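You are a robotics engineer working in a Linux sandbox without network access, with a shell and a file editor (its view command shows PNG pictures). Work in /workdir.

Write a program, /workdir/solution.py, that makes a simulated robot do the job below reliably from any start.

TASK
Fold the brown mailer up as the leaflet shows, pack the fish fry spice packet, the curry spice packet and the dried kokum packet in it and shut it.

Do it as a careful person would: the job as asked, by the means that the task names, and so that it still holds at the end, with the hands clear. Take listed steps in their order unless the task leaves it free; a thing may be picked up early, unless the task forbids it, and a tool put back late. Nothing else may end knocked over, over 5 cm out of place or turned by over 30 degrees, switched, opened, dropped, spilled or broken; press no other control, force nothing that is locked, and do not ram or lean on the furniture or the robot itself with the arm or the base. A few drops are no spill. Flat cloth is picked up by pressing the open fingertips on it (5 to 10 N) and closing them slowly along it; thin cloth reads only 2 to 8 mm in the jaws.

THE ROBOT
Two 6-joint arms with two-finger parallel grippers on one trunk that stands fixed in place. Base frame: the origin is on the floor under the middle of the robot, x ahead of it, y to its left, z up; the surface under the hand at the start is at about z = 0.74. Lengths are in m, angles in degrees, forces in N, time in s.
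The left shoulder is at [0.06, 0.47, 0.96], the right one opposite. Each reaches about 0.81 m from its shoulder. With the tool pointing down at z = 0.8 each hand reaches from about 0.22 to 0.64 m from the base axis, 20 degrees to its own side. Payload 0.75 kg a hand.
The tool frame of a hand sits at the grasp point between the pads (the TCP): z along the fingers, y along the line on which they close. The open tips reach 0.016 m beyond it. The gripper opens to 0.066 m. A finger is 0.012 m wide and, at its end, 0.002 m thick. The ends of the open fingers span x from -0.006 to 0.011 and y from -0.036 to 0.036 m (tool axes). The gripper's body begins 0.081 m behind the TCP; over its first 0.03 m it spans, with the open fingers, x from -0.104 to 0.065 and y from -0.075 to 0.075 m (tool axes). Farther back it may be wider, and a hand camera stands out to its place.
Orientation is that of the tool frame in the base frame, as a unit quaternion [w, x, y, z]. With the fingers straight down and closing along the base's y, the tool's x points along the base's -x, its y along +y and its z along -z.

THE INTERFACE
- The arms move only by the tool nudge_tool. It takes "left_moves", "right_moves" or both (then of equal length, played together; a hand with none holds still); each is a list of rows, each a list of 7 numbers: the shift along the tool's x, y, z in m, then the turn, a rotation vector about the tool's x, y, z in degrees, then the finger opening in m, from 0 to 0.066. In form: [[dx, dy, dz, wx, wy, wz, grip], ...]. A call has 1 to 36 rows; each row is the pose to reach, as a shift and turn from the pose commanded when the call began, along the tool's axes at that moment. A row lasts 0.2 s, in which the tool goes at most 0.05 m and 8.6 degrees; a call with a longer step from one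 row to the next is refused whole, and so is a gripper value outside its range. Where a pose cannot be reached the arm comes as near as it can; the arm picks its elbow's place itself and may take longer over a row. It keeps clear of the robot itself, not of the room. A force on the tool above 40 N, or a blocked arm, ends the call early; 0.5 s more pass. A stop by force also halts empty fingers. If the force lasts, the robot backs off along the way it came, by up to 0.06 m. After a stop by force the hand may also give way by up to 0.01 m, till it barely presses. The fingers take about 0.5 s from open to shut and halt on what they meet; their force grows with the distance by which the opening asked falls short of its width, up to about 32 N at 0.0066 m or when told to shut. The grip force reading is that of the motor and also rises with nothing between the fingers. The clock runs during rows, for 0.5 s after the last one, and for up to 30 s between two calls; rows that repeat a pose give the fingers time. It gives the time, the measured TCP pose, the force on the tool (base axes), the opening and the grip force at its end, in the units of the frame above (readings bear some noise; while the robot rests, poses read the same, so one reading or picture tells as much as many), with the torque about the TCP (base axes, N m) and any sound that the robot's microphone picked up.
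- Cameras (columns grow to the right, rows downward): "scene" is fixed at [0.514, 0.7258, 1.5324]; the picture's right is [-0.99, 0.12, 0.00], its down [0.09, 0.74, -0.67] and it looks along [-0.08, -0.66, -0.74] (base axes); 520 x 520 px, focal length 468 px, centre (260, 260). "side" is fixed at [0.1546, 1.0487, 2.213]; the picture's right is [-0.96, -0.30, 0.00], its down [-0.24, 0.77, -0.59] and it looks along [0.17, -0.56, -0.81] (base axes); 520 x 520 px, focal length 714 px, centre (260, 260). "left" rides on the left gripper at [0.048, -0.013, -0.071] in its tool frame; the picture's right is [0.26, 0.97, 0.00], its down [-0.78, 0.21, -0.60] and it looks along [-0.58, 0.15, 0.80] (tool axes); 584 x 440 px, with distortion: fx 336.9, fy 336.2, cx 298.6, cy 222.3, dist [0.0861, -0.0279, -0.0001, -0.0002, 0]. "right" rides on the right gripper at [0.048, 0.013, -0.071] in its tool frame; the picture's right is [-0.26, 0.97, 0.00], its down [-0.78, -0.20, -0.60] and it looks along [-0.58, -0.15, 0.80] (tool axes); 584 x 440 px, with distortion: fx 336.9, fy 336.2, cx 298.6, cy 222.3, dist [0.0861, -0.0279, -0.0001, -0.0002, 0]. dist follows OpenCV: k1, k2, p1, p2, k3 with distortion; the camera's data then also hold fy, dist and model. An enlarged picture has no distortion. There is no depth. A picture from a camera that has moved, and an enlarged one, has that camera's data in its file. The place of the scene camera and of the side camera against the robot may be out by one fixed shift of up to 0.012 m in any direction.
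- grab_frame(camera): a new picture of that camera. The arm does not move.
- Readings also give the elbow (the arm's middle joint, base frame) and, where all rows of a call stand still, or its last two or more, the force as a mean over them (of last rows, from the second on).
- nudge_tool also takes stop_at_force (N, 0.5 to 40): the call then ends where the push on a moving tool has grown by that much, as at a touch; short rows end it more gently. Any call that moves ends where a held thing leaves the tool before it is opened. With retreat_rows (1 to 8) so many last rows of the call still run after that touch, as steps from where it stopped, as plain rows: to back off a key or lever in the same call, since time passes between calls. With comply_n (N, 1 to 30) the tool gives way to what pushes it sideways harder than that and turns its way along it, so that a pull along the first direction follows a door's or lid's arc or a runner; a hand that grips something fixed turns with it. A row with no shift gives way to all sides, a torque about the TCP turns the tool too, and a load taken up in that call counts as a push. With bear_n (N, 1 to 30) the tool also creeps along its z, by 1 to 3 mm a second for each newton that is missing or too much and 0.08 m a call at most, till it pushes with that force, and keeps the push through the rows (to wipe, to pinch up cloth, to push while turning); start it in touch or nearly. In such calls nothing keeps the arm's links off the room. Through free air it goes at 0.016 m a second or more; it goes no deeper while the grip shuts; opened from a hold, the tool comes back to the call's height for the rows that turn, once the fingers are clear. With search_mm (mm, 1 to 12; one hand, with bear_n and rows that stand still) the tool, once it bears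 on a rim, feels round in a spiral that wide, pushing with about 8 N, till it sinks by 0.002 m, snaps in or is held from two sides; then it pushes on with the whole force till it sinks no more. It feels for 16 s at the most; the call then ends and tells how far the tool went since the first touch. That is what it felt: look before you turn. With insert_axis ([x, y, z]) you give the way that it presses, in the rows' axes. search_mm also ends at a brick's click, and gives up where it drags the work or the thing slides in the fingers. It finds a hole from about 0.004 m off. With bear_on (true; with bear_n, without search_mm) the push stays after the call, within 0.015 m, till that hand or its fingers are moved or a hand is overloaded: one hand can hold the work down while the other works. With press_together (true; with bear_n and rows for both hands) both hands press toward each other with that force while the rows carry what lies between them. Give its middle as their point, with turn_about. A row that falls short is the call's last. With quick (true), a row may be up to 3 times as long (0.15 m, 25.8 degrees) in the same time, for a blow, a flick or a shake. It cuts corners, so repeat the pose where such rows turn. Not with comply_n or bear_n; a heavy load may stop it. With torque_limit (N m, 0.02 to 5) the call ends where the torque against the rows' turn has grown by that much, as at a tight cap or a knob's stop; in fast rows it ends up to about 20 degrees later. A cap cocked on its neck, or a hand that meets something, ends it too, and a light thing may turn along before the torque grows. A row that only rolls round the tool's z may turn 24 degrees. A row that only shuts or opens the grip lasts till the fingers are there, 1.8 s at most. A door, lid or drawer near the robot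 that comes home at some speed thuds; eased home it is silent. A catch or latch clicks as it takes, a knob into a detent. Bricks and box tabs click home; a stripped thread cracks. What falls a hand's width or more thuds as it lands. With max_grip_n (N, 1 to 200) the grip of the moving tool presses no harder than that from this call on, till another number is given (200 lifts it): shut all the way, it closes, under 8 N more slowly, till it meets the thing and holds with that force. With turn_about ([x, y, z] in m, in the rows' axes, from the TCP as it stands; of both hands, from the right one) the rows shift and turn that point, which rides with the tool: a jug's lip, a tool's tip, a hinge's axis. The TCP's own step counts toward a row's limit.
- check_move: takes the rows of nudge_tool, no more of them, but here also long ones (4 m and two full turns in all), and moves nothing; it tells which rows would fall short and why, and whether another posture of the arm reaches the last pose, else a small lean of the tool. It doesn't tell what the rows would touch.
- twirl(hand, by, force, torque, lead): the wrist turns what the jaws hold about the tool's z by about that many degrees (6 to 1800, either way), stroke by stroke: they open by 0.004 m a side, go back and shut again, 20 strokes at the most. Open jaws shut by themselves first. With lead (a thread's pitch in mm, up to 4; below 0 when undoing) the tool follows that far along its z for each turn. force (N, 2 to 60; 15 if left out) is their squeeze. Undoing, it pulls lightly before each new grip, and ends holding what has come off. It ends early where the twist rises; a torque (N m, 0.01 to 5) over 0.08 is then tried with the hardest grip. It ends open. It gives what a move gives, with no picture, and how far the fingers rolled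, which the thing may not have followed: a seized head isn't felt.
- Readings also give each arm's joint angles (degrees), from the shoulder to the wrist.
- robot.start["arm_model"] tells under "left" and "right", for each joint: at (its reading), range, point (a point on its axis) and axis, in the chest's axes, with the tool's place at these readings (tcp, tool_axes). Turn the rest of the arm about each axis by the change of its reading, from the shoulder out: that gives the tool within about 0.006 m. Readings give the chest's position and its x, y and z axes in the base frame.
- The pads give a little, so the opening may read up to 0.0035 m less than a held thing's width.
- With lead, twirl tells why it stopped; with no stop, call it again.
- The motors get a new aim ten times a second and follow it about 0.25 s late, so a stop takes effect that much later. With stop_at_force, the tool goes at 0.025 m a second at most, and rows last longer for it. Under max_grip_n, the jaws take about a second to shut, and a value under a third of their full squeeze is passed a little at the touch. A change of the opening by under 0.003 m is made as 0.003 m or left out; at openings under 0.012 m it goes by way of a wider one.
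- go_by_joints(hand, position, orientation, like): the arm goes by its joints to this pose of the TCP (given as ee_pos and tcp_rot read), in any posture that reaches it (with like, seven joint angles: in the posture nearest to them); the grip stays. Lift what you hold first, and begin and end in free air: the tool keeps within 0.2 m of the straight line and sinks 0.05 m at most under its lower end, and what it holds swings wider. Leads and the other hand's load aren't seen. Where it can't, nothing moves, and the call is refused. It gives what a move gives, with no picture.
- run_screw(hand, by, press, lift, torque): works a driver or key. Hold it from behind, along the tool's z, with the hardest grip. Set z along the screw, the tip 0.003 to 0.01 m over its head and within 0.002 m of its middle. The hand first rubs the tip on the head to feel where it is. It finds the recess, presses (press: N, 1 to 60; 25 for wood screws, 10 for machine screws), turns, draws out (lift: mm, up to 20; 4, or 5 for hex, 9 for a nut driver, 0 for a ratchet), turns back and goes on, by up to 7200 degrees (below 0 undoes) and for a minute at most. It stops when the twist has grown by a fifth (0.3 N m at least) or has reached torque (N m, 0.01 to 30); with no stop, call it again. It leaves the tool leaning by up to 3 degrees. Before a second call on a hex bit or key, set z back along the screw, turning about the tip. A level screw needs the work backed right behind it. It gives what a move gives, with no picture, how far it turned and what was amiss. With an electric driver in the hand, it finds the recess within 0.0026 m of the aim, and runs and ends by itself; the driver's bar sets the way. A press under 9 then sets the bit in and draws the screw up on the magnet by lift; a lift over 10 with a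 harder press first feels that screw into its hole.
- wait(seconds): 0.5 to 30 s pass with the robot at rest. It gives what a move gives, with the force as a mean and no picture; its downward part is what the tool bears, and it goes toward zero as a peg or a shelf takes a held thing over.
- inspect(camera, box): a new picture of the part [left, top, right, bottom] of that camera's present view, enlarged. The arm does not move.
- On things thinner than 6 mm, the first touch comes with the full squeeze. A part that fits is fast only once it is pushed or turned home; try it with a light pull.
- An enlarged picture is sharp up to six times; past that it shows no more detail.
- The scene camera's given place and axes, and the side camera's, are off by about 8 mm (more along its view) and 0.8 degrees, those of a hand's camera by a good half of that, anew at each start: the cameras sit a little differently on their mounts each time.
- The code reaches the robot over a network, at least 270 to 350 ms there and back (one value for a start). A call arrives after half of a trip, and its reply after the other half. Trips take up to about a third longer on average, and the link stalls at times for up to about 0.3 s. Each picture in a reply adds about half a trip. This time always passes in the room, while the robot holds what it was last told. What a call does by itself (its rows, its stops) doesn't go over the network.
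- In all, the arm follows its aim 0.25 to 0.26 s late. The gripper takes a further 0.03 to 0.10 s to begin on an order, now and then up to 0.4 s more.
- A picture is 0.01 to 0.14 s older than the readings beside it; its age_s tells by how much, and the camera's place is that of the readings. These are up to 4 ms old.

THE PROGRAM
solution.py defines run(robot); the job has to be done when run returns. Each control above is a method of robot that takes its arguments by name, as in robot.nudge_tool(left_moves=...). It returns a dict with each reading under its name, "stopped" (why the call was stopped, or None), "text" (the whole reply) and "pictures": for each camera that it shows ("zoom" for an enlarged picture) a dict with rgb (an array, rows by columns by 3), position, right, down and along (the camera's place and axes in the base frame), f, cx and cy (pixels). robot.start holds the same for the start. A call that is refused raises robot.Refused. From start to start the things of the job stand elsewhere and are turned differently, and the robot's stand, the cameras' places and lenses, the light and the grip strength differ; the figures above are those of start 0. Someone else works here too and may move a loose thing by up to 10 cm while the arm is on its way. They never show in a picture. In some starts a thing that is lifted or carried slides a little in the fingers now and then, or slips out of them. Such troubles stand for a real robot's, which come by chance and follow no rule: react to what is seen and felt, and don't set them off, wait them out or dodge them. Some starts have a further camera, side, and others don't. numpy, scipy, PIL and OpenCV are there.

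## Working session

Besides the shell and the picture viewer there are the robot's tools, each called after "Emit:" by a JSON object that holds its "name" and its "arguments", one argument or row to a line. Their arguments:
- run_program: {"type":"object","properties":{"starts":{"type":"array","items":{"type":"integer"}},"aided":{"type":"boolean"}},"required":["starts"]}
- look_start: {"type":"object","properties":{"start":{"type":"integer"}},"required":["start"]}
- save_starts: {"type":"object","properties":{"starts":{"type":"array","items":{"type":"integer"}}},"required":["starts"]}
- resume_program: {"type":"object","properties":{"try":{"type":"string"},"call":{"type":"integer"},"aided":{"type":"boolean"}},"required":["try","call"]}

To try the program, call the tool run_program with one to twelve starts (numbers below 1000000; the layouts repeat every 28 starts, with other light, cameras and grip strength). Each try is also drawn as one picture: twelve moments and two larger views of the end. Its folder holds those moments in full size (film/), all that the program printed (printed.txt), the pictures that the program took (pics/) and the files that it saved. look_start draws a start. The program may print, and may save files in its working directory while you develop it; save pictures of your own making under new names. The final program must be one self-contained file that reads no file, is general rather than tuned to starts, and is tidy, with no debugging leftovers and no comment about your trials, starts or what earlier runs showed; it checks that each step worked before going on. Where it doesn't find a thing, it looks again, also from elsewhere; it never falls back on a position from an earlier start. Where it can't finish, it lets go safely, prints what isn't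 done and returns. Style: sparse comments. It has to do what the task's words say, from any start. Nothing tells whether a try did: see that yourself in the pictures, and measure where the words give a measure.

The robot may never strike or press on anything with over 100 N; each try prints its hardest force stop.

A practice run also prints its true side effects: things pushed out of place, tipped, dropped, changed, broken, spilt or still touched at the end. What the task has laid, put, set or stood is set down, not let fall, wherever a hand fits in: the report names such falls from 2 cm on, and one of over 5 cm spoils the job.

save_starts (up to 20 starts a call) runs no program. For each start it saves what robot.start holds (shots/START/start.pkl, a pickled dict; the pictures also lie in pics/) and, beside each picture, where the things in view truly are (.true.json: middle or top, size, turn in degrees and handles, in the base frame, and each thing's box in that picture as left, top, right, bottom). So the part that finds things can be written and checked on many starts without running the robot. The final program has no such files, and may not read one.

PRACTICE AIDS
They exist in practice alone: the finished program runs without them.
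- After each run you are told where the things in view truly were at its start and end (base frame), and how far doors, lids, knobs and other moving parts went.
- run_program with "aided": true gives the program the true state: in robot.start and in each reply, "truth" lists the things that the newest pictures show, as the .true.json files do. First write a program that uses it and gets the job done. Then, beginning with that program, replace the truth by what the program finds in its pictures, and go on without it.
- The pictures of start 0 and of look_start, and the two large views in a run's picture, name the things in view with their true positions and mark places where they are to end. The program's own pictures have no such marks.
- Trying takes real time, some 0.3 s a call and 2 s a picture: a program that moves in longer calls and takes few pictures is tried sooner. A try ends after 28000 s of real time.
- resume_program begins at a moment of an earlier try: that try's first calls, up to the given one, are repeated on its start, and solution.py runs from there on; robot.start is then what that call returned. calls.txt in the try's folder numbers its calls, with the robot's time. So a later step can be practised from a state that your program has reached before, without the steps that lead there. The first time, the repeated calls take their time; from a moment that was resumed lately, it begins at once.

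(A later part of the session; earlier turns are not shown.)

Emit:
{"name": "run_program", "arguments": {
  "starts": [202,209,210,211,212,213,214,215,216,217,218,230],
  "aided": false
}}

```text
start 202: the program ran to its end; ended at 742 s after 363 calls; force stops 0; side effects: none; picture: runs/106_start202/film.png
truly, at the start (base frame, m): brown mailer middle [0.376, 0.271, 0.741], turned -112.0 degrees; fish fry spice packet middle [0.43, -0.269, 0.752], turned -79.0 degrees; brown mailer inside top [0.38, 0.27, 0.743], turned -112.0 degrees; curry spice packet middle [0.524, -0.255, 0.752], turned -86.0 degrees; dried kokum packet middle [0.618, -0.241, 0.752], turned -80.0 degrees; brown mailer right outer wall middle [0.324, 0.141, 0.741], turned to -0.0 degrees (shut 90.0, open 0.0); brown mailer right back ear middle [0.411, 0.125, 0.741], turned to 0.0 degrees (shut 90.0, open 0.0); narrow parcel tray middle [0.524, -0.255, 0.745], turned -82.0 degrees; brown mailer back wall middle [0.458, 0.238, 0.741], turned to -0.0 degrees (shut 90.0, open 0.0); brown mailer front wall middle [0.294, 0.304, 0.741], turned to 0.0 degrees (shut 90.0, open 0.0); brown mailer right lid wing middle [0.493, 0.096, 0.741], turned to 0.0 degrees (shut 90.0, open 0.0); brown mailer lid middle [0.538, 0.206, 0.741], turned to -0.0 degrees (shut 90.0, open 0.0); brown mailer left back ear middle [0.502, 0.353, 0.741], turned to 0.0 degrees (shut 90.0, open 0.0); brown mailer left outer wall middle [0.428, 0.401, 0.741], turned to -0.0 degrees (shut 90.0, open 0.0); brown mailer left front ear middle [0.341, 0.417, 0.741], turned to -0.0 degrees (shut 90.0, open 0.0); brown mailer tuck flap middle [0.615, 0.176, 0.741], turned to -0.0 degrees (shut 90.0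, open 0.0)
truly, at the end (base frame, m): brown mailer middle [0.322, 0.112, 0.741], turned -87.0 degrees; fish fry spice packet middle [0.321, 0.119, 0.751], turned -85.0 degrees; curry spice packet middle [0.323, 0.109, 0.767], turned -86.0 degrees; dried kokum packet middle [0.321, 0.113, 0.783], turned -86.0 degrees; brown mailer left wall top middle [0.316, 0.212, 0.814], turned to 91.8 degrees (shut 90.0, open 0.0); brown mailer left outer wall middle [0.316, 0.215, 0.778], turned to 89.6 degrees (shut 90.0, open 0.0); brown mailer left lid wing middle [0.319, 0.202, 0.786], turned to 93.6 degrees (shut 90.0, open 0.0); brown mailer left inner wall middle [0.316, 0.208, 0.779], turned to 87.6 degrees (shut 90.0, open 0.0); brown mailer left front ear middle [0.287, 0.21, 0.777], turned to 89.5 degrees (shut 90.0, open 0.0); brown mailer left back ear middle [0.344, 0.213, 0.776], turned to 89.5 degrees (shut 90.0, open 0.0); brown mailer right wall top middle [0.328, 0.012, 0.814], turned to 93.5 degrees (shut 90.0, open 0.0); brown mailer right outer wall middle [0.328, 0.009, 0.778], turned to 89.6 degrees (shut 90.0, open 0.0); brown mailer right inner wall middle [0.328, 0.016, 0.778], turned to 86.0 degrees (shut 90.0, open 0.0); brown mailer right lid wing middle [0.33, 0.022, 0.786], turned to 93.7 degrees (shut 90.0, open 0.0); brown mailer right back ear middle [0.356, 0.014, 0.776], turned to 89.5 degrees (shut 90.0, open 0.0); brown mailer lid middle [0.322, 0.112, 0.812], turned to 91.4 degrees (shut 90.0, open 0.0)
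truly, parts that move: brown mailer right outer wall turns from 90 (shut) to 0 (open) degrees: -0 at the start, -0.4 to 90.3 on the way, 89.6 at the end; brown mailer right back ear turns from 90 (shut) to 0 (open) degrees: 0 at the start, -29.9 to 172 on the way, 89.5 at the end; brown mailer back wall turns from 90 (shut) to 0 (open) degrees: -0 at the start, -0 to 147.8 on the way, 91 at the end; brown mailer front wall turns from 90 (shut) to 0 (open) degrees: 0 at the start, 0 to 136.9 on the way, 89.3 at the end; brown mailer right lid wing turns from 90 (shut) to 0 (open) degrees: 0 at the start, -1.9 to 172 on the way, 93.7 at the end; brown mailer lid turns from 90 (shut) to 0 (open) degrees: -0 at the start, -56 to 91.5 on the way, 91.4 at the end; brown mailer left back ear turns from 90 (shut) to 0 (open) degrees: 0 at the start, -29.9 to 172 on the way, 89.5 at the end; brown mailer left outer wall turns from 90 (shut) to 0 (open) degrees: -0 at the start, -0 to 90.4 on the way, 89.6 at the end

start 209: the program ran to its end; ended at 701 s after 342 calls; force stops 0; side effects: none; picture: runs/106_start209/film.png
truly, at the start (base frame, m): brown mailer middle [0.31, 0.157, 0.741], turned -105.0 degrees; fish fry spice packet middle [0.359, -0.209, 0.752], turned -75.0 degrees; brown mailer inside top [0.314, 0.156, 0.743], turned -105.0 degrees; curry spice packet middle [0.452, -0.19, 0.752], turned -82.0 degrees; dried kokum packet middle [0.545, -0.17, 0.752], turned -76.0 degrees; narrow parcel tray middle [0.452, -0.19, 0.745], turned -78.0 degrees; brown mailer right lid wing middle [0.445, -0.004, 0.741], turned to 0.0 degrees (shut 90.0, open 0.0); brown mailer right inner wall middle [0.251, -0.054, 0.741], turned to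 0.0 degrees (shut 90.0, open 0.0); brown mailer right back ear middle [0.36, 0.015, 0.741], turned to 0.0 degrees (shut 90.0, open 0.0); brown mailer right wall top middle [0.262, -0.017, 0.741], turned to 0.0 degrees (shut 90.0, open 0.0); brown mailer back wall middle [0.395, 0.133, 0.741], turned to -0.0 degrees (shut 90.0, open 0.0); brown mailer right outer wall middle [0.272, 0.022, 0.741], turned to -0.0 degrees (shut 90.0, open 0.0); brown mailer lid middle [0.478, 0.11, 0.741], turned to -0.0 degrees (shut 90.0, open 0.0); brown mailer front wall middle [0.225, 0.18, 0.741], turned to -0.0 degrees (shut 90.0, open 0.0); brown mailer right front ear middle [0.194, 0.061, 0.741], turned to -0.0 degrees (shut 90.0, open 0.0); brown mailer left back ear middle [0.426, 0.252, 0.741], turned to 0.0 degrees (shut 90.0, open 0.0)
truly, at the end (base frame, m): brown mailer middle [0.324, 0.113, 0.741], turned -85.0 degrees; fish fry spice packet middle [0.326, 0.114, 0.751], turned -83.0 degrees; brown mailer inside top [0.328, 0.113, 0.743], turned -85.0 degrees; curry spice packet middle [0.324, 0.111, 0.767], turned -85.0 degrees; dried kokum packet middle [0.326, 0.111, 0.783], turned -86.0 degrees; brown mailer left wall top middle [0.316, 0.213, 0.814], turned to 91.4 degrees (shut 90.0, open 0.0); brown mailer left outer wall middle [0.316, 0.216, 0.778], turned to 89.6 degrees (shut 90.0, open 0.0); brown mailer left lid wing middle [0.319, 0.203, 0.786], turned to 93.7 degrees (shut 90.0, open 0.0); brown mailer left inner wall middle [0.316, 0.209, 0.779], turned to 88.1 degrees (shut 90.0, open 0.0); brown mailer left front ear middle [0.287, 0.21, 0.777], turned to 89.5 degrees (shut 90.0, open 0.0); brown mailer left back ear middle [0.344, 0.215, 0.776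], turned to 89.5 degrees (shut 90.0, open 0.0); narrow parcel tray middle [0.452, -0.19, 0.745], turned -78.0 degrees; brown mailer right wall top middle [0.333, 0.013, 0.814], turned to 93.3 degrees (shut 90.0, open 0.0); brown mailer right front ear middle [0.304, 0.011, 0.777], turned to 89.5 degrees (shut 90.0, open 0.0); brown mailer right outer wall middle [0.333, 0.01, 0.778], turned to 89.6 degrees (shut 90.0, open 0.0); brown mailer lid middle [0.325, 0.113, 0.812], turned to 91.4 degrees (shut 90.0, open 0.0)
truly, parts that move: brown mailer right lid wing turns from 90 (shut) to 0 (open) degrees: 0 at the start, -2.7 to 172 on the way, 93.8 at the end; brown mailer right inner wall turns from 90 (shut) to 0 (open) degrees: 0 at the start, 0 to 111.4 on the way, 86.1 at the end; brown mailer right back ear turns from 90 (shut) to 0 (open) degrees: 0 at the start, -44.5 to 172 on the way, 89.5 at the end; brown mailer right wall top turns from 90 (shut) to 0 (open) degrees: 0 at the start, -0.1 to 99 on the way, 93.3 at the end; brown mailer back wall turns from 90 (shut) to 0 (open) degrees: -0 at the start, -0 to 151.2 on the way, 91 at the end; brown mailer right outer wall turns from 90 (shut) to 0 (open) degrees: -0 at the start, -0.4 to 90.3 on the way, 89.6 at the end; brown mailer lid turns from 90 (shut) to 0 (open) degrees: -0 at the start, -62 to 91.5 on the way, 91.4 at the end; brown mailer front wall turns from 90 (shut) to 0 (open) degrees: -0 at the start, -0 to 137.2 on the way, 89.3 at the end

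start 210: the program ran to its end; ended at 735 s after 364 calls; force stops 0; side effects: none; picture: runs/106_start210/film.png
truly, at the start (base frame, m): brown mailer middle [0.347, 0.155, 0.741], turned -67.0 degrees; fish fry spice packet middle [0.564, -0.201, 0.752], turned 86.0 degrees; brown mailer inside top [0.351, 0.156, 0.743], turned -67.0 degrees; curry spice packet middle [0.47, -0.189, 0.752], turned 79.0 degrees; dried kokum packet middle [0.375, -0.178, 0.752], turned 85.0 degrees; brown mailer front wall middle [0.266, 0.121, 0.741], turned to -0.0 degrees (shut 90.0, open 0.0); brown mailer back wall middle [0.428, 0.189, 0.741], turned to -0.0 degrees (shut 90.0, open 0.0); brown mailer right front ear middle [0.315, 0.008, 0.741], turned to -0.0 degrees (shut 90.0, open 0.0); brown mailer right outer wall middle [0.401, 0.026, 0.741], turned to -0.0 degrees (shut 90.0, open 0.0); brown mailer left front ear middle [0.22, 0.234, 0.741], turned to -0.0 degrees (shut 90.0, open 0.0); brown mailer left outer wall middle [0.293, 0.284, 0.741], turned to -0.0 degrees (shut 90.0, open 0.0); narrow parcel tray middle [0.47, -0.189, 0.745], turned 83.0 degrees; brown mailer right back ear middle [0.474, 0.075, 0.741], turned to 0.0 degrees (shut 90.0, open 0.0); brown mailer right inner wall middle [0.432, -0.047, 0.741], turned to 0.0 degrees (shut 90.0, open 0.0); brown mailer right wall top middle [0.417, -0.011, 0.741], turned to 0.0 degrees (shut 90.0, open 0.0); brown mailer left back ear middle [0.379, 0.301, 0.741], turned to 0.0 degrees (shut 90.0, open 0.0)
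truly, at the end (base frame, m): brown mailer middle [0.311, 0.113, 0.741], turned -88.0 degrees; fish fry spice packet middle [0.311, 0.118, 0.751], turned 92.0 degrees; brown mailer inside top [0.315, 0.113, 0.743], turned -88.0 degrees; curry spice packet middle [0.311, 0.114, 0.767], turned 93.0 degrees; dried kokum packet middle [0.31, 0.115, 0.783], turned 92.0 degrees; brown mailer left wall top middle [0.308, 0.213, 0.814], turned to 92.2 degrees (shut 90.0, open 0.0); brown mailer left outer wall middle [0.308, 0.216, 0.778], turned to 89.6 degrees (shut 90.0, open 0.0); brown mailer left lid wing middle [0.31, 0.203, 0.786], turned to 93.4 degrees (shut 90.0, open 0.0); brown mailer left front ear middle [0.279, 0.212, 0.777], turned to 89.5 degrees (shut 90.0, open 0.0); brown mailer left inner wall middle [0.308, 0.209, 0.779], turned to 87.2 degrees (shut 90.0, open 0.0); brown mailer left back ear middle [0.336, 0.214, 0.776], turned to 89.5 degrees (shut 90.0, open 0.0); brown mailer right wall top middle [0.314, 0.013, 0.814], turned to 93.8 degrees (shut 90.0, open 0.0); narrow parcel tray middle [0.47, -0.189, 0.745], turned 83.0 degrees; brown mailer right outer wall middle [0.315, 0.009, 0.778], turned to 89.6 degrees (shut 90.0, open 0.0); brown mailer right front ear middle [0.285, 0.012, 0.777], turned to 89.5 degrees (shut 90.0, open 0.0); brown mailer right inner wall middle [0.314, 0.017, 0.778], turned to 85.6 degrees (shut 90.0, open 0.0)
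truly, parts that move: brown mailer front wall turns from 90 (shut) to 0 (open) degrees: -0 at the start, -0 to 138.1 on the way, 89.3 at the end; brown mailer back wall turns from 90 (shut) to 0 (open) degrees: -0 at the start, -0 to 151 on the way, 91 at the end; brown mailer right front ear turns from 90 (shut) to 0 (open) degrees: -0 at the start, -9.3 to 172 on the way, 89.5 at the end; brown mailer right outer wall turns from 90 (shut) to 0 (open) degrees: -0 at the start, -0.2 to 90 on the way, 89.6 at the end; brown mailer left front ear turns from 90 (shut) to 0 (open) degrees: -0 at the start, -7.1 to 172 on the way, 89.5 at the end; brown mailer left outer wall turns from 90 (shut) to 0 (open) degrees: -0 at the start, -0 to 90.3 on the way, 89.6 at the end; brown mailer right back ear turns from 90 (shut) to 0 (open) degrees: 0 at the start, -43.4 to 172 on the way, 89.5 at the end; brown mailer right inner wall turns from 90 (shut) to 0 (open) degrees: 0 at the start, 0 to 111.3 on the way, 85.6 at the end

start 211: the program ran to its end; ended at 741 s after 367 calls; force stops 0; side effects: none; picture: runs/106_start211/film.png
truly, at the start (base frame, m): brown mailer middle [0.278, 0.075, 0.741], turned -78.0 degrees; fish fry spice packet middle [0.325, -0.292, 0.752], turned -112.0 degrees; brown mailer inside top [0.282, 0.076, 0.743], turned -78.0 degrees; curry spice packet middle [0.411, -0.332, 0.752], turned -119.0 degrees; dried kokum packet middle [0.497, -0.372, 0.752], turned -113.0 degrees; brown mailer right outer wall middle [0.308, -0.061, 0.741], turned to -0.0 degrees (shut 90.0, open 0.0); brown mailer right front ear middle [0.22, -0.063, 0.741], turned to -0.0 degrees (shut 90.0, open 0.0); brown mailer right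 back ear middle [0.389, -0.026, 0.741], turned to 0.0 degrees (shut 90.0, open 0.0); brown mailer right wall top middle [0.317, -0.1, 0.741], turned to 0.0 degrees (shut 90.0, open 0.0); brown mailer front wall middle [0.192, 0.056, 0.741], turned to -0.0 degrees (shut 90.0, open 0.0); brown mailer back wall middle [0.364, 0.094, 0.741], turned to -0.0 degrees (shut 90.0, open 0.0); brown mailer right inner wall middle [0.325, -0.138, 0.741], turned to 0.0 degrees (shut 90.0, open 0.0); brown mailer right lid wing middle [0.473, -0.003, 0.741], turned to 0.0 degrees (shut 90.0, open 0.0); brown mailer lid middle [0.448, 0.113, 0.741], turned to -0.0 degrees (shut 90.0, open 0.0); brown mailer left front ear middle [0.167, 0.177, 0.741], turned to -0.0 degrees (shut 90.0, open 0.0); brown mailer left outer wall middle [0.248, 0.212, 0.741], turned to -0.0 degrees (shut 90.0, open 0.0)
truly, at the end (base frame, m): brown mailer middle [0.329, 0.113, 0.741], turned -87.0 degrees; fish fry spice packet middle [0.329, 0.118, 0.751], turned -87.0 degrees; brown mailer inside top [0.333, 0.113, 0.743], turned -87.0 degrees; curry spice packet middle [0.329, 0.113, 0.767], turned -86.0 degrees; dried kokum packet middle [0.33, 0.115, 0.783], turned -87.0 degrees; brown mailer left wall top middle [0.324, 0.213, 0.814], turned to 91.2 degrees (shut 90.0, open 0.0); brown mailer left outer wall middle [0.323, 0.216, 0.778], turned to 89.6 degrees (shut 90.0, open 0.0); brown mailer left lid wing middle [0.326, 0.204, 0.786], turned to 92.3 degrees (shut 90.0, open 0.0); brown mailer left front ear middle [0.295, 0.211, 0.777], turned to 89.5 degrees (shut 90.0, open 0.0); brown mailer left inner wall middle [0.324, 0.209, 0.779], turned to 88.2 degrees (shut 90.0, open 0.0);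 brown mailer left back ear middle [0.352, 0.214, 0.776], turned to 89.5 degrees (shut 90.0, open 0.0); narrow parcel tray middle [0.411, -0.332, 0.745], turned -115.0 degrees; brown mailer right wall top middle [0.334, 0.013, 0.814], turned to 93.6 degrees (shut 90.0, open 0.0); brown mailer right outer wall middle [0.334, 0.01, 0.778], turned to 89.6 degrees (shut 90.0, open 0.0); brown mailer lid middle [0.329, 0.113, 0.812], turned to 91.4 degrees (shut 90.0, open 0.0); brown mailer right inner wall middle [0.334, 0.017, 0.778], turned to 85.8 degrees (shut 90.0, open 0.0)
truly, parts that move: brown mailer right outer wall turns from 90 (shut) to 0 (open) degrees: -0 at the start, -0.1 to 90.3 on the way, 89.6 at the end; brown mailer right front ear turns from 90 (shut) to 0 (open) degrees: -0 at the start, -13.2 to 172 on the way, 89.5 at the end; brown mailer right back ear turns from 90 (shut) to 0 (open) degrees: 0 at the start, -45 to 172 on the way, 89.5 at the end; brown mailer right wall top turns from 90 (shut) to 0 (open) degrees: 0 at the start, -0.2 to 99.2 on the way, 93.6 at the end; brown mailer front wall turns from 90 (shut) to 0 (open) degrees: -0 at the start, -0 to 141.5 on the way, 89.3 at the end; brown mailer back wall turns from 90 (shut) to 0 (open) degrees: -0 at the start, -0 to 151.4 on the way, 91 at the end; brown mailer right inner wall turns from 90 (shut) to 0 (open) degrees: 0 at the start, 0 to 110.6 on the way, 85.8 at the end; brown mailer right lid wing turns from 90 (shut) to 0 (open) degrees: 0 at the start, -2.5 to 172 on the way, 93.3 at the end

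start 212: the program ran to its end; ended at 747 s after 364 calls; force stops 0; side effects: none; picture: runs/106_start212/film.png
truly, at the start (base frame, m): brown mailer middle [0.308, 0.189, 0.741], turned -127.0 degrees; fish fry spice packet middle [0.586, -0.201, 0.752], turned 140.0 degrees; brown mailer inside top [0.311, 0.187, 0.743], turned -127.0 degrees; curry spice packet middle [0.521, -0.27, 0.752], turned 133.0 degrees; dried kokum packet middle [0.456, -0.339, 0.752], turned 139.0 degrees; brown mailer right back ear middle [0.304, 0.039, 0.741], turned to 0.0 degrees (shut 90.0, open 0.0); brown mailer back wall middle [0.379, 0.136, 0.741], turned to -0.0 degrees (shut 90.0, open 0.0); brown mailer right lid wing middle [0.376, -0.01, 0.741], turned to 0.0 degrees (shut 90.0, open 0.0); brown mailer lid middle [0.448, 0.085, 0.741], turned to -0.0 degrees (shut 90.0, open 0.0); brown mailer right outer wall middle [0.224, 0.077, 0.741], turned to -0.0 degrees (shut 90.0, open 0.0); brown mailer right wall top middle [0.2, 0.045, 0.741], turned to -0.0 degrees (shut 90.0, open 0.0); brown mailer right inner wall middle [0.177, 0.014, 0.741], turned to -0.0 degrees (shut 90.0, open 0.0); brown mailer right front ear middle [0.165, 0.143, 0.741], turned to -0.0 degrees (shut 90.0, open 0.0); brown mailer front wall middle [0.238, 0.242, 0.741], turned to -0.0 degrees (shut 90.0, open 0.0); brown mailer left back ear middle [0.451, 0.236, 0.741], turned to 0.0 degrees (shut 90.0, open 0.0); brown mailer tuck flap middle [0.514, 0.035, 0.741], turned to -0.0 degrees (shut 90.0, open 0.0)
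truly, at the end (base frame, m): brown mailer middle [0.327, 0.117, 0.741], turned -86.0 degrees; fish fry spice packet middle [0.33, 0.12, 0.751], turned 96.0 degrees; brown mailer inside top [0.331, 0.117, 0.743], turned -86.0 degrees; curry spice packet middle [0.33, 0.116, 0.767], turned 93.0 degrees; dried kokum packet middle [0.33, 0.116, 0.783], turned 93.0 degrees; brown mailer left wall top middle [0.321, 0.217, 0.814], turned to 93.0 degrees (shut 90.0, open 0.0); brown mailer left outer wall middle [0.32, 0.22, 0.778], turned to 89.6 degrees (shut 90.0, open 0.0); brown mailer left lid wing middle [0.324, 0.207, 0.786], turned to 94.3 degrees (shut 90.0, open 0.0); brown mailer left front ear middle [0.292, 0.215, 0.777], turned to 89.5 degrees (shut 90.0, open 0.0); brown mailer left inner wall middle [0.321, 0.213, 0.779], turned to 86.4 degrees (shut 90.0, open 0.0); brown mailer left back ear middle [0.349, 0.219, 0.776], turned to 89.5 degrees (shut 90.0, open 0.0); brown mailer right wall top middle [0.334, 0.017, 0.814], turned to 94.1 degrees (shut 90.0, open 0.0); brown mailer right outer wall middle [0.334, 0.014, 0.778], turned to 89.6 degrees (shut 90.0, open 0.0); brown mailer right front ear middle [0.305, 0.015, 0.777], turned to 89.5 degrees (shut 90.0, open 0.0); brown mailer lid middle [0.327, 0.117, 0.812], turned to 91.4 degrees (shut 90.0, open 0.0); brown mailer right inner wall middle [0.334, 0.021, 0.778], turned to 85.3 degrees (shut 90.0, open 0.0)
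truly, parts that move: brown mailer right back ear turns from 90 (shut) to 0 (open) degrees: 0 at the start, -44.3 to 172 on the way, 89.5 at the end; brown mailer back wall turns from 90 (shut) to 0 (open) degrees: -0 at the start, -0 to 151.2 on the way, 91 at the end; brown mailer right lid wing turns from 90 (shut) to 0 (open) degrees: 0 at the start, -1.7 to 172 on the way, 93.9 at the end; brown mailer lid turns from 90 (shut) to 0 (open) degrees: -0 at the start, -62.1 to 91.5 on the way, 91.4 at the end; brown mailer right outer wall turns from 90 (shut) to 0 (open) degrees: -0 at the start, -0.1 to 90.3 on the way, 89.6 at the end; brown mailer right wall top turns from 90 (shut) to 0 (open) degrees: -0 at the start, -0.1 to 99 on the way, 94.1 at the end; brown mailer right inner wall turns from 90 (shut) to 0 (open) degrees: -0 at the start, -0 to 110.1 on the way, 85.3 at the end; brown mailer right front ear turns from 90 (shut) to 0 (open) degrees: -0 at the start, -3.9 to 172 on the way, 89.5 at the end

start 213: the program ran to its end; ended at 713 s after 346 calls; force stops 0; side effects: none; picture: runs/106_start213/film.png
truly, at the start (base frame, m): brown mailer middle [0.309, 0.199, 0.741], turned -75.0 degrees; fish fry spice packet middle [0.572, -0.201, 0.752], turned 97.0 degrees; brown mailer inside top [0.313, 0.2, 0.743], turned -75.0 degrees; curry spice packet middle [0.477, -0.208, 0.752], turned 90.0 degrees; dried kokum packet middle [0.382, -0.214, 0.752], turned 96.0 degrees; brown mailer back wall middle [0.394, 0.222, 0.741], turned to -0.0 degrees (shut 90.0, open 0.0); brown mailer right back ear middle [0.424, 0.103, 0.741], turned to 0.0 degrees (shut 90.0, open 0.0); brown mailer lid middle [0.477, 0.244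, 0.741], turned to -0.0 degrees (shut 90.0, open 0.0); brown mailer right outer wall middle [0.345, 0.064, 0.741], turned to -0.0 degrees (shut 90.0, open 0.0); brown mailer right lid wing middle [0.507, 0.129, 0.741], turned to 0.0 degrees (shut 90.0, open 0.0); brown mailer front wall middle [0.224, 0.177, 0.741], turned to -0.0 degrees (shut 90.0, open 0.0); brown mailer left back ear middle [0.361, 0.34, 0.741], turned to 0.0 degrees (shut 90.0, open 0.0); brown mailer right wall top middle [0.355, 0.026, 0.741], turned to 0.0 degrees (shut 90.0, open 0.0); brown mailer right front ear middle [0.257, 0.059, 0.741], turned to -0.0 degrees (shut 90.0, open 0.0); brown mailer left outer wall middle [0.273, 0.335, 0.741], turned to -0.0 degrees (shut 90.0, open 0.0); brown mailer left lid wing middle [0.446, 0.359, 0.741], turned to 0.0 degrees (shut 90.0, open 0.0)
truly, at the end (base frame, m): brown mailer middle [0.318, 0.114, 0.741], turned -88.0 degrees; fish fry spice packet middle [0.316, 0.119, 0.751], turned 93.0 degrees; curry spice packet middle [0.318, 0.11, 0.767], turned 93.0 degrees; dried kokum packet middle [0.318, 0.114, 0.783], turned 92.0 degrees; brown mailer left wall top middle [0.314, 0.214, 0.814], turned to 90.9 degrees (shut 90.0, open 0.0); brown mailer left outer wall middle [0.314, 0.217, 0.778], turned to 89.6 degrees (shut 90.0, open 0.0); brown mailer left lid wing middle [0.317, 0.205, 0.786], turned to 93.1 degrees (shut 90.0, open 0.0); brown mailer left front ear middle [0.285, 0.213, 0.777], turned to 89.5 degrees (shut 90.0, open 0.0); brown mailer left inner wall middle [0.315, 0.21, 0.779], turned to 88.6 degrees (shut 90.0, open 0.0); brown mailer left back ear middle [0.342, 0.215, 0.776], turned to 89.5 degrees (shut 90.0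, open 0.0); brown mailer right wall top middle [0.322, 0.014, 0.814], turned to 93.6 degrees (shut 90.0, open 0.0); narrow parcel tray middle [0.477, -0.208, 0.745], turned 94.0 degrees; brown mailer right outer wall middle [0.322, 0.011, 0.778], turned to 89.6 degrees (shut 90.0, open 0.0); brown mailer right inner wall middle [0.322, 0.018, 0.778], turned to 85.8 degrees (shut 90.0, open 0.0); brown mailer right lid wing middle [0.324, 0.024, 0.786], turned to 93.6 degrees (shut 90.0, open 0.0); brown mailer right back ear middle [0.35, 0.015, 0.776], turned to 89.5 degrees (shut 90.0, open 0.0)
truly, parts that move: brown mailer back wall turns from 90 (shut) to 0 (open) degrees: -0 at the start, -0 to 155 on the way, 91 at the end; brown mailer right back ear turns from 90 (shut) to 0 (open) degrees: 0 at the start, -57.5 to 172 on the way, 89.5 at the end; brown mailer lid turns from 90 (shut) to 0 (open) degrees: -0 at the start, -63.6 to 91.5 on the way, 91.4 at the end; brown mailer right outer wall turns from 90 (shut) to 0 (open) degrees: -0 at the start, -0.2 to 90.1 on the way, 89.6 at the end; brown mailer right lid wing turns from 90 (shut) to 0 (open) degrees: 0 at the start, -6.5 to 172 on the way, 93.6 at the end; brown mailer front wall turns from 90 (shut) to 0 (open) degrees: -0 at the start, -0 to 140.1 on the way, 89.3 at the end; brown mailer left back ear turns from 90 (shut) to 0 (open) degrees: 0 at the start, -55.7 to 172 on the way, 89.5 at the end; brown mailer right wall top turns from 90 (shut) to 0 (open) degrees: 0 at the start, -0.1 to 98.7 on the way, 93.6 at the end

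start 214: the program ran to its end; ended at 725 s after 362 calls; force stops 1, the hardest at 40 N; side effects: none; picture: runs/106_start214/film.png
truly, at the start (base frame, m): brown mailer middle [0.451, 0.259, 0.741], turned -70.0 degrees; fish fry spice packet middle [0.614, -0.249, 0.752], turned 67.0 degrees; brown mailer inside top [0.454, 0.26, 0.743], turned -70.0 degrees; curry spice packet middle [0.529, -0.207, 0.752], turned 60.0 degrees; dried kokum packet middle [0.444, -0.165, 0.752], turned 66.0 degrees; brown mailer right front ear middle [0.412, 0.114, 0.741], turned to -0.0 degrees (shut 90.0, open 0.0); brown mailer front wall middle [0.368, 0.228, 0.741], turned to -0.0 degrees (shut 90.0, open 0.0); brown mailer right outer wall middle [0.499, 0.127, 0.741], turned to -0.0 degrees (shut 90.0, open 0.0); brown mailer left front ear middle [0.327, 0.344, 0.741], turned to -0.0 degrees (shut 90.0, open 0.0); brown mailer right wall top middle [0.513, 0.09, 0.741], turned to 0.0 degrees (shut 90.0, open 0.0); brown mailer right inner wall middle [0.526, 0.053, 0.741], turned to 0.0 degrees (shut 90.0, open 0.0)
truly, at the end (base frame, m): brown mailer middle [0.325, 0.116, 0.741], turned -87.0 degrees; fish fry spice packet middle [0.322, 0.126, 0.751], turned 93.0 degrees; brown mailer inside top [0.329, 0.116, 0.743], turned -87.0 degrees; curry spice packet middle [0.323, 0.114, 0.767], turned 94.0 degrees; dried kokum packet middle [0.324, 0.118, 0.783], turned 93.0 degrees; brown mailer left wall top middle [0.319, 0.216, 0.814], turned to 90.7 degrees (shut 90.0, open 0.0); brown mailer left outer wall middle [0.319, 0.22, 0.778], turned to 89.6 degrees (shut 90.0, open 0.0); brown mailer left lid wing middle [0.322,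 0.207, 0.786], turned to 92.7 degrees (shut 90.0, open 0.0); brown mailer left front ear middle [0.29, 0.215, 0.777], turned to 89.5 degrees (shut 90.0, open 0.0); brown mailer left inner wall middle [0.319, 0.212, 0.779], turned to 88.8 degrees (shut 90.0, open 0.0); brown mailer left back ear middle [0.347, 0.218, 0.776], turned to 89.5 degrees (shut 90.0, open 0.0); brown mailer right wall top middle [0.33, 0.016, 0.814], turned to 93.4 degrees (shut 90.0, open 0.0); brown mailer right outer wall middle [0.33, 0.013, 0.778], turned to 89.6 degrees (shut 90.0, open 0.0); brown mailer right front ear middle [0.301, 0.015, 0.777], turned to 89.5 degrees (shut 90.0, open 0.0); brown mailer right inner wall middle [0.33, 0.02, 0.778], turned to 86.0 degrees (shut 90.0, open 0.0); brown mailer right lid wing middle [0.332, 0.026, 0.786], turned to 92.9 degrees (shut 90.0, open 0.0)
truly, parts that move: brown mailer right front ear turns from 90 (shut) to 0 (open) degrees: -0 at the start, -13.2 to 172 on the way, 89.5 at the end; brown mailer front wall turns from 90 (shut) to 0 (open) degrees: -0 at the start, -0 to 137.3 on the way, 89.3 at the end; brown mailer right outer wall turns from 90 (shut) to 0 (open) degrees: -0 at the start, -0.1 to 90.3 on the way, 89.6 at the end; brown mailer left front ear turns from 90 (shut) to 0 (open) degrees: -0 at the start, -5 to 172 on the way, 89.5 at the end; brown mailer right wall top turns from 90 (shut) to 0 (open) degrees: 0 at the start, -0.2 to 99 on the way, 93.4 at the end; brown mailer right inner wall turns from 90 (shut) to 0 (open) degrees: 0 at the start, 0 to 110.5 on the way, 86 at the end; brown mailer left outer wall turns from 90 (shut) to 0 (open) degrees: -0 at the start, -0 to 90.4 on the way, 89.6 at the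 end; brown mailer left wall top turns from 90 (shut) to 0 (open) degrees: 0 at the start, -0.1 to 95.1 on the way, 90.7 at the end

start 215: the program ran to its end; ended at 726 s after 354 calls; force stops 0; side effects: none; picture: runs/106_start215/film.png
truly, at the start (base frame, m): brown mailer middle [0.308, 0.117, 0.741], turned -106.0 degrees; fish fry spice packet middle [0.413, -0.238, 0.752], turned 163.0 degrees; brown mailer inside top [0.312, 0.116, 0.743], turned -106.0 degrees; curry spice packet middle [0.38, -0.327, 0.752], turned 156.0 degrees; dried kokum packet middle [0.347, -0.416, 0.752], turned 162.0 degrees; brown mailer back wall middle [0.393, 0.092, 0.741], turned to -0.0 degrees (shut 90.0, open 0.0); brown mailer right back ear middle [0.357, -0.025, 0.741], turned to 0.0 degrees (shut 90.0, open 0.0); brown mailer right outer wall middle [0.269, -0.018, 0.741], turned to -0.0 degrees (shut 90.0, open 0.0); brown mailer lid middle [0.476, 0.068, 0.741], turned to -0.0 degrees (shut 90.0, open 0.0); brown mailer front wall middle [0.224, 0.141, 0.741], turned to -0.0 degrees (shut 90.0, open 0.0); brown mailer right lid wing middle [0.441, -0.046, 0.741], turned to 0.0 degrees (shut 90.0, open 0.0); brown mailer right wall top middle [0.258, -0.056, 0.741], turned to 0.0 degrees (shut 90.0, open 0.0); brown mailer left back ear middle [0.426, 0.21, 0.741], turned to 0.0 degrees (shut 90.0, open 0.0); brown mailer left outer wall middle [0.347, 0.251, 0.741], turned to -0.0 degrees (shut 90.0, open 0.0); brown mailer right inner wall middle [0.247, -0.093, 0.741], turned to 0.0 degrees (shut 90.0, open 0.0); brown mailer left lid wing middle [0.508, 0.182, 0.741], turned to 0.0 degrees (shut 90.0, open 0.0)
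truly, at the end (base frame, m): brown mailer middle [0.306, 0.113, 0.741], turned -88.0 degrees; fish fry spice packet middle [0.304, 0.121, 0.751], turned -88.0 degrees; brown mailer inside top [0.31, 0.114, 0.743], turned -88.0 degrees; curry spice packet middle [0.305, 0.115, 0.767], turned 93.0 degrees; dried kokum packet middle [0.305, 0.116, 0.783], turned 92.0 degrees; brown mailer left wall top middle [0.302, 0.214, 0.814], turned to 91.0 degrees (shut 90.0, open 0.0); brown mailer left outer wall middle [0.302, 0.217, 0.778], turned to 89.6 degrees (shut 90.0, open 0.0); brown mailer left lid wing middle [0.305, 0.204, 0.786], turned to 93.5 degrees (shut 90.0, open 0.0); brown mailer left inner wall middle [0.303, 0.21, 0.779], turned to 88.4 degrees (shut 90.0, open 0.0); brown mailer left front ear middle [0.273, 0.212, 0.777], turned to 89.5 degrees (shut 90.0, open 0.0); brown mailer left back ear middle [0.33, 0.214, 0.776], turned to 89.5 degrees (shut 90.0, open 0.0); narrow parcel tray middle [0.38, -0.327, 0.745], turned 160.0 degrees; brown mailer right wall top middle [0.31, 0.013, 0.814], turned to 93.6 degrees (shut 90.0, open 0.0); brown mailer right outer wall middle [0.31, 0.01, 0.778], turned to 89.6 degrees (shut 90.0, open 0.0); brown mailer lid middle [0.306, 0.113, 0.812], turned to 91.4 degrees (shut 90.0, open 0.0); brown mailer right inner wall middle [0.31, 0.017, 0.778], turned to 85.9 degrees (shut 90.0, open 0.0)
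truly, parts that move: brown mailer back wall turns from 90 (shut) to 0 (open) degrees: -0 at the start, -0 to 151 on the way, 91 at the end; brown mailer right back ear turns from 90 (shut) to 0 (open) degrees: 0 at the start, -43.6 to 172 on the way, 89.5 at the end; brown mailer right outer wall turns from 90 (shut) to 0 (open) degrees: -0 at the start, -0.3 to 90.4 on the way, 89.6 at the end; brown mailer lid turns from 90 (shut) to 0 (open) degrees: -0 at the start, -62 to 91.5 on the way, 91.4 at the end; brown mailer front wall turns from 90 (shut) to 0 (open) degrees: -0 at the start, -0 to 139.4 on the way, 89.3 at the end; brown mailer right lid wing turns from 90 (shut) to 0 (open) degrees: 0 at the start, -1.3 to 172 on the way, 93.3 at the end; brown mailer right wall top turns from 90 (shut) to 0 (open) degrees: 0 at the start, -0.2 to 99 on the way, 93.6 at the end; brown mailer left back ear turns from 90 (shut) to 0 (open) degrees: 0 at the start, -37.5 to 172 on the way, 89.5 at the end

start 216: the program ran to its end; ended at 777 s after 382 calls; force stops 0; side effects: none; picture: runs/106_start216/film.png
truly, at the start (base frame, m): brown mailer middle [0.38, 0.21, 0.741], turned -78.0 degrees; fish fry spice packet middle [0.288, -0.203, 0.752], turned -95.0 degrees; brown mailer inside top [0.384, 0.21, 0.743], turned -78.0 degrees; curry spice packet middle [0.382, -0.217, 0.752], turned -102.0 degrees; dried kokum packet middle [0.476, -0.23, 0.752], turned -96.0 degrees; narrow parcel tray middle [0.382, -0.217, 0.745], turned -98.0 degrees; brown mailer front wall middle [0.294, 0.192, 0.741], turned to -0.0 degrees (shut 90.0, open 0.0); brown mailer right front ear middle [0.32, 0.072, 0.741], turned to -0.0 degrees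 (shut 90.0, open 0.0); brown mailer right outer wall middle [0.409, 0.073, 0.741], turned to -0.0 degrees (shut 90.0, open 0.0); brown mailer right inner wall middle [0.425, -0.005, 0.741], turned to 0.0 degrees (shut 90.0, open 0.0); brown mailer right wall top middle [0.417, 0.034, 0.741], turned to 0.0 degrees (shut 90.0, open 0.0); brown mailer back wall middle [0.466, 0.228, 0.741], turned to -0.0 degrees (shut 90.0, open 0.0); brown mailer left front ear middle [0.27, 0.312, 0.741], turned to -0.0 degrees (shut 90.0, open 0.0); brown mailer right back ear middle [0.49, 0.107, 0.741], turned to 0.0 degrees (shut 90.0, open 0.0); brown mailer left outer wall middle [0.352, 0.347, 0.741], turned to -0.0 degrees (shut 90.0, open 0.0); brown mailer left back ear middle [0.44, 0.347, 0.741], turned to 0.0 degrees (shut 90.0, open 0.0)
truly, at the end (base frame, m): brown mailer middle [0.32, 0.114, 0.741], turned -86.0 degrees; fish fry spice packet middle [0.318, 0.123, 0.751], turned -85.0 degrees; brown mailer inside top [0.324, 0.114, 0.743], turned -86.0 degrees; curry spice packet middle [0.32, 0.115, 0.767], turned -86.0 degrees; dried kokum packet middle [0.319, 0.116, 0.783], turned -86.0 degrees; brown mailer left wall top middle [0.313, 0.214, 0.814], turned to 92.1 degrees (shut 90.0, open 0.0); narrow parcel tray middle [0.382, -0.217, 0.745], turned -98.0 degrees; brown mailer left outer wall middle [0.313, 0.217, 0.778], turned to 89.6 degrees (shut 90.0, open 0.0); brown mailer left lid wing middle [0.316, 0.204, 0.786], turned to 93.6 degrees (shut 90.0, open 0.0); brown mailer left inner wall middle [0.313, 0.21, 0.779], turned to 87.3 degrees (shut 90.0, open 0.0); brown mailer left front ear middle [0.284, 0.212, 0.777], turned to 89.5 degrees (shut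 90.0, open 0.0); brown mailer left back ear middle [0.341, 0.216, 0.776], turned to 89.5 degrees (shut 90.0, open 0.0); brown mailer right wall top middle [0.327, 0.014, 0.814], turned to 93.7 degrees (shut 90.0, open 0.0); brown mailer right outer wall middle [0.327, 0.01, 0.778], turned to 89.6 degrees (shut 90.0, open 0.0); brown mailer right front ear middle [0.297, 0.012, 0.777], turned to 89.5 degrees (shut 90.0, open 0.0); brown mailer right inner wall middle [0.326, 0.018, 0.778], turned to 85.7 degrees (shut 90.0, open 0.0)
truly, parts that move: brown mailer front wall turns from 90 (shut) to 0 (open) degrees: -0 at the start, -0 to 138.9 on the way, 89.3 at the end; brown mailer right front ear turns from 90 (shut) to 0 (open) degrees: -0 at the start, -7.9 to 172 on the way, 89.5 at the end; brown mailer right outer wall turns from 90 (shut) to 0 (open) degrees: -0 at the start, -0.3 to 90.3 on the way, 89.6 at the end; brown mailer right inner wall turns from 90 (shut) to 0 (open) degrees: 0 at the start, 0 to 110.7 on the way, 85.7 at the end; brown mailer right wall top turns from 90 (shut) to 0 (open) degrees: 0 at the start, -0.3 to 99 on the way, 93.7 at the end; brown mailer back wall turns from 90 (shut) to 0 (open) degrees: -0 at the start, -0 to 151.9 on the way, 91 at the end; brown mailer left front ear turns from 90 (shut) to 0 (open) degrees: -0 at the start, -9.5 to 172 on the way, 89.5 at the end; brown mailer right back ear turns from 90 (shut) to 0 (open) degrees: 0 at the start, -47 to 172 on the way, 89.5 at the end

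start 217: the program ran to its end; ended at 713 s after 351 calls; force stops 0; side effects: none; picture: runs/106_start217/film.png
truly, at the start (base frame, m): brown mailer middle [0.273, 0.084, 0.741], turned -72.0 degrees; fish fry spice packet middle [0.565, -0.291, 0.752], turned 119.0 degrees; brown mailer inside top [0.277, 0.085, 0.743], turned -72.0 degrees; curry spice packet middle [0.479, -0.332, 0.752], turned 112.0 degrees; dried kokum packet middle [0.394, -0.374, 0.752], turned 118.0 degrees; narrow parcel tray middle [0.479, -0.332, 0.745], turned 116.0 degrees; brown mailer right outer wall middle [0.317, -0.049, 0.741], turned to -0.0 degrees (shut 90.0, open 0.0); brown mailer right front ear middle [0.23, -0.06, 0.741], turned to -0.0 degrees (shut 90.0, open 0.0); brown mailer right wall top middle [0.33, -0.087, 0.741], turned to 0.0 degrees (shut 90.0, open 0.0); brown mailer right back ear middle [0.394, -0.005, 0.741], turned to 0.0 degrees (shut 90.0, open 0.0); brown mailer front wall middle [0.19, 0.057, 0.741], turned to -0.0 degrees (shut 90.0, open 0.0); brown mailer right inner wall middle [0.342, -0.124, 0.741], turned to 0.0 degrees (shut 90.0, open 0.0); brown mailer back wall middle [0.357, 0.112, 0.741], turned to -0.0 degrees (shut 90.0, open 0.0); brown mailer right lid wing middle [0.475, 0.026, 0.741], turned to 0.0 degrees (shut 90.0, open 0.0); brown mailer lid middle [0.439, 0.139, 0.741], turned to -0.0 degrees (shut 90.0, open 0.0); brown mailer left front ear middle [0.153, 0.174, 0.741], turned to -0.0 degrees (shut 90.0, open 0.0)
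truly, at the end (base frame, m): brown mailer middle [0.324, 0.114, 0.741], turned -89.0 degrees; fish fry spice packet middle [0.323, 0.123, 0.751], turned 92.0 degrees; brown mailer inside top [0.328, 0.115, 0.743], turned -89.0 degrees; curry spice packet middle [0.325, 0.117, 0.767], turned 90.0 degrees; dried kokum packet middle [0.325, 0.12, 0.783], turned 91.0 degrees; brown mailer left wall top middle [0.322, 0.215, 0.814], turned to 92.8 degrees (shut 90.0, open 0.0); brown mailer left outer wall middle [0.322, 0.218, 0.778], turned to 89.6 degrees (shut 90.0, open 0.0); brown mailer left front ear middle [0.293, 0.214, 0.777], turned to 89.5 degrees (shut 90.0, open 0.0); brown mailer left lid wing middle [0.324, 0.205, 0.786], turned to 93.7 degrees (shut 90.0, open 0.0); brown mailer left inner wall middle [0.322, 0.211, 0.779], turned to 86.6 degrees (shut 90.0, open 0.0); brown mailer left back ear middle [0.35, 0.215, 0.776], turned to 89.5 degrees (shut 90.0, open 0.0); brown mailer right wall top middle [0.327, 0.014, 0.814], turned to 93.8 degrees (shut 90.0, open 0.0); brown mailer right outer wall middle [0.327, 0.011, 0.778], turned to 89.6 degrees (shut 90.0, open 0.0); brown mailer right front ear middle [0.297, 0.014, 0.777], turned to 89.5 degrees (shut 90.0, open 0.0); brown mailer right inner wall middle [0.326, 0.018, 0.778], turned to 85.7 degrees (shut 90.0, open 0.0); brown mailer right lid wing middle [0.329, 0.024, 0.786], turned to 93.7 degrees (shut 90.0, open 0.0)
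truly, parts that move: brown mailer right outer wall turns from 90 (shut) to 0 (open) degrees: -0 at the start, -0.4 to 90.3 on the way, 89.6 at the end; brown mailer right front ear turns from 90 (shut) to 0 (open) degrees: -0 at the start, -24.7 to 172 on the way, 89.5 at the end; brown mailer right wall top turns from 90 (shut) to 0 (open) degrees: 0 at the start, -0.2 to 99.1 on the way, 93.8 at the end; brown mailer right back ear turns from 90 (shut) to 0 (open) degrees: 0 at the start, -60.4 to 172 on the way, 89.5 at the end; brown mailer front wall turns from 90 (shut) to 0 (open) degrees: -0 at the start, -0 to 133.8 on the way, 89.3 at the end; brown mailer right inner wall turns from 90 (shut) to 0 (open) degrees: 0 at the start, 0 to 110.6 on the way, 85.7 at the end; brown mailer back wall turns from 90 (shut) to 0 (open) degrees: -0 at the start, -0 to 155.8 on the way, 91 at the end; brown mailer right lid wing turns from 90 (shut) to 0 (open) degrees: 0 at the start, -8 to 172 on the way, 93.7 at the end

start 218: the program ran to its end; ended at 703 s after 349 calls; force stops 0; side effects: none; picture: runs/106_start218/film.png
truly, at the start (base frame, m): brown mailer middle [0.32, 0.203, 0.741], turned -82.0 degrees; fish fry spice packet middle [0.513, -0.182, 0.752], turned 93.0 degrees; brown mailer inside top [0.324, 0.204, 0.743], turned -82.0 degrees; curry spice packet middle [0.418, -0.182, 0.752], turned 86.0 degrees; dried kokum packet middle [0.323, -0.182, 0.752], turned 92.0 degrees; brown mailer back wall middle [0.408, 0.215, 0.741], turned to -0.0 degrees (shut 90.0, open 0.0); brown mailer right back ear middle [0.422, 0.093, 0.741], turned to 0.0 degrees (shut 90.0, open 0.0); brown mailer front wall middle [0.233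, 0.192, 0.741], turned to -0.0 degrees (shut 90.0, open 0.0); brown mailer lid middle [0.493, 0.226, 0.741], turned to -0.0 degrees (shut 90.0, open 0.0); brown mailer right outer wall middle [0.339, 0.065, 0.741], turned to -0.0 degrees (shut 90.0, open 0.0); brown mailer left back ear middle [0.39, 0.336, 0.741], turned to 0.0 degrees (shut 90.0, open 0.0); brown mailer left outer wall middle [0.302, 0.342, 0.741], turned to -0.0 degrees (shut 90.0, open 0.0); brown mailer right front ear middle [0.251, 0.07, 0.741], turned to -0.0 degrees (shut 90.0, open 0.0); narrow parcel tray middle [0.418, -0.182, 0.745], turned 90.0 degrees; brown mailer right inner wall middle [0.349, -0.013, 0.741], turned to 0.0 degrees (shut 90.0, open 0.0); brown mailer right lid wing middle [0.508, 0.108, 0.741], turned to 0.0 degrees (shut 90.0, open 0.0)
truly, at the end (base frame, m): brown mailer middle [0.315, 0.112, 0.741], turned -88.0 degrees; fish fry spice packet middle [0.313, 0.123, 0.751], turned 93.0 degrees; brown mailer inside top [0.319, 0.113, 0.743], turned -88.0 degrees; curry spice packet middle [0.315, 0.118, 0.767], turned 92.0 degrees; dried kokum packet middle [0.313, 0.114, 0.783], turned 91.0 degrees; brown mailer left wall top middle [0.311, 0.213, 0.814], turned to 93.1 degrees (shut 90.0, open 0.0); brown mailer left outer wall middle [0.311, 0.216, 0.778], turned to 89.6 degrees (shut 90.0, open 0.0); brown mailer left lid wing middle [0.314, 0.203, 0.786], turned to 93.3 degrees (shut 90.0, open 0.0); brown mailer left front ear middle [0.282, 0.212, 0.777], turned to 89.5 degrees (shut 90.0, open 0.0); brown mailer left inner wall middle [0.311, 0.209, 0.779], turned to 86.3 degrees (shut 90.0, open 0.0); brown mailer left back ear middle [0.339, 0.213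, 0.776], turned to 89.5 degrees (shut 90.0, open 0.0); narrow parcel tray middle [0.418, -0.182, 0.745], turned 90.0 degrees; brown mailer right wall top middle [0.318, 0.012, 0.814], turned to 93.6 degrees (shut 90.0, open 0.0); brown mailer right outer wall middle [0.318, 0.009, 0.778], turned to 89.6 degrees (shut 90.0, open 0.0); brown mailer right front ear middle [0.289, 0.011, 0.777], turned to 89.5 degrees (shut 90.0, open 0.0); brown mailer right inner wall middle [0.318, 0.016, 0.778], turned to 85.8 degrees (shut 90.0, open 0.0)
truly, parts that move: brown mailer back wall turns from 90 (shut) to 0 (open) degrees: -0 at the start, -0 to 151.3 on the way, 91 at the end; brown mailer right back ear turns from 90 (shut) to 0 (open) degrees: 0 at the start, -44.7 to 172 on the way, 89.5 at the end; brown mailer front wall turns from 90 (shut) to 0 (open) degrees: -0 at the start, -0 to 135.3 on the way, 89.3 at the end; brown mailer lid turns from 90 (shut) to 0 (open) degrees: -0 at the start, -62 to 91.5 on the way, 91.4 at the end; brown mailer right outer wall turns from 90 (shut) to 0 (open) degrees: -0 at the start, -0.4 to 90.3 on the way, 89.6 at the end; brown mailer left back ear turns from 90 (shut) to 0 (open) degrees: 0 at the start, -37.5 to 172 on the way, 89.5 at the end; brown mailer left outer wall turns from 90 (shut) to 0 (open) degrees: -0 at the start, -0 to 90.4 on the way, 89.6 at the end; brown mailer right front ear turns from 90 (shut) to 0 (open) degrees: -0 at the start, -12.8 to 172 on the way, 89.5 at the end

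start 230: the program ran to its end; ended at 759 s after 374 calls; force stops 0; side effects: none; picture: runs/106_start230/film.png
truly, at the start (base frame, m): brown mailer middle [0.376, 0.271, 0.741], turned -112.0 degrees; fish fry spice packet middle [0.43, -0.269, 0.752], turned -79.0 degrees; brown mailer inside top [0.38, 0.27, 0.743], turned -112.0 degrees; curry spice packet middle [0.524, -0.255, 0.752], turned -86.0 degrees; dried kokum packet middle [0.618, -0.241, 0.752], turned -80.0 degrees; brown mailer right back ear middle [0.411, 0.125, 0.741], turned to 0.0 degrees (shut 90.0, open 0.0); brown mailer right outer wall middle [0.324, 0.141, 0.741], turned to -0.0 degrees (shut 90.0, open 0.0); brown mailer right wall top middle [0.309, 0.104, 0.741], turned to 0.0 degrees (shut 90.0, open 0.0); brown mailer back wall middle [0.458, 0.238, 0.741], turned to -0.0 degrees (shut 90.0, open 0.0); brown mailer right front ear middle [0.25, 0.189, 0.741], turned to -0.0 degrees (shut 90.0, open 0.0); brown mailer right inner wall middle [0.295, 0.068, 0.741], turned to 0.0 degrees (shut 90.0, open 0.0); brown mailer right lid wing middle [0.493, 0.096, 0.741], turned to 0.0 degrees (shut 90.0, open 0.0); brown mailer front wall middle [0.294, 0.304, 0.741], turned to 0.0 degrees (shut 90.0, open 0.0); brown mailer lid middle [0.538, 0.206, 0.741], turned to -0.0 degrees (shut 90.0, open 0.0); narrow parcel tray middle [0.524, -0.255, 0.745], turned -82.0 degrees; brown mailer left back ear middle [0.502, 0.353, 0.741], turned to 0.0 degrees (shut 90.0, open 0.0)
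truly, at the end (base frame, m): brown mailer middle [0.323, 0.114, 0.741], turned -88.0 degrees; fish fry spice packet middle [0.321, 0.118, 0.751], turned -87.0 degrees; brown mailer inside top [0.327, 0.114, 0.743], turned -88.0 degrees; curry spice packet middle [0.322, 0.117, 0.767], turned -87.0 degrees; dried kokum packet middle [0.321, 0.117, 0.783], turned -87.0 degrees; brown mailer left wall top middle [0.319, 0.214, 0.814], turned to 92.8 degrees (shut 90.0, open 0.0); brown mailer left outer wall middle [0.319, 0.217, 0.778], turned to 89.6 degrees (shut 90.0, open 0.0); brown mailer left lid wing middle [0.322, 0.204, 0.786], turned to 93.0 degrees (shut 90.0, open 0.0); brown mailer left front ear middle [0.29, 0.213, 0.777], turned to 89.5 degrees (shut 90.0, open 0.0); brown mailer left inner wall middle [0.319, 0.21, 0.779], turned to 86.6 degrees (shut 90.0, open 0.0); brown mailer left back ear middle [0.347, 0.215, 0.776], turned to 89.5 degrees (shut 90.0, open 0.0); brown mailer right wall top middle [0.326, 0.014, 0.814], turned to 93.8 degrees (shut 90.0, open 0.0); brown mailer right outer wall middle [0.326, 0.01, 0.778], turned to 89.6 degrees (shut 90.0, open 0.0); brown mailer right front ear middle [0.297, 0.013, 0.777], turned to 89.5 degrees (shut 90.0, open 0.0); brown mailer right inner wall middle [0.326, 0.017, 0.778], turned to 85.7 degrees (shut 90.0, open 0.0); brown mailer right lid wing middle [0.328, 0.024, 0.786], turned to 93.6 degrees (shut 90.0, open 0.0)
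truly, parts that move: brown mailer right back ear turns from 90 (shut) to 0 (open) degrees: 0 at the start, -49.4 to 172 on the way, 89.5 at the end; brown mailer right outer wall turns from 90 (shut) to 0 (open) degrees: -0 at the start, -0.5 to 90.3 on the way, 89.6 at the end; brown mailer right wall top turns from 90 (shut) to 0 (open) degrees: 0 at the start, -0.1 to 99.1 on the way, 93.8 at the end; brown mailer back wall turns from 90 (shut) to 0 (open) degrees: -0 at the start, -0 to 152.6 on the way, 91 at the end; brown mailer right front ear turns from 90 (shut) to 0 (open) degrees: -0 at the start, -12.3 to 172 on the way, 89.5 at the end; brown mailer right inner wall turns from 90 (shut) to 0 (open) degrees: 0 at the start, 0 to 110.5 on the way, 85.7 at the end; brown mailer right lid wing turns from 90 (shut) to 0 (open) degrees: 0 at the start, -2 to 172 on the way, 93.6 at the end; brown mailer front wall turns from 90 (shut) to 0 (open) degrees: 0 at the start, 0 to 136.4 on the way, 89.3 at the end
```

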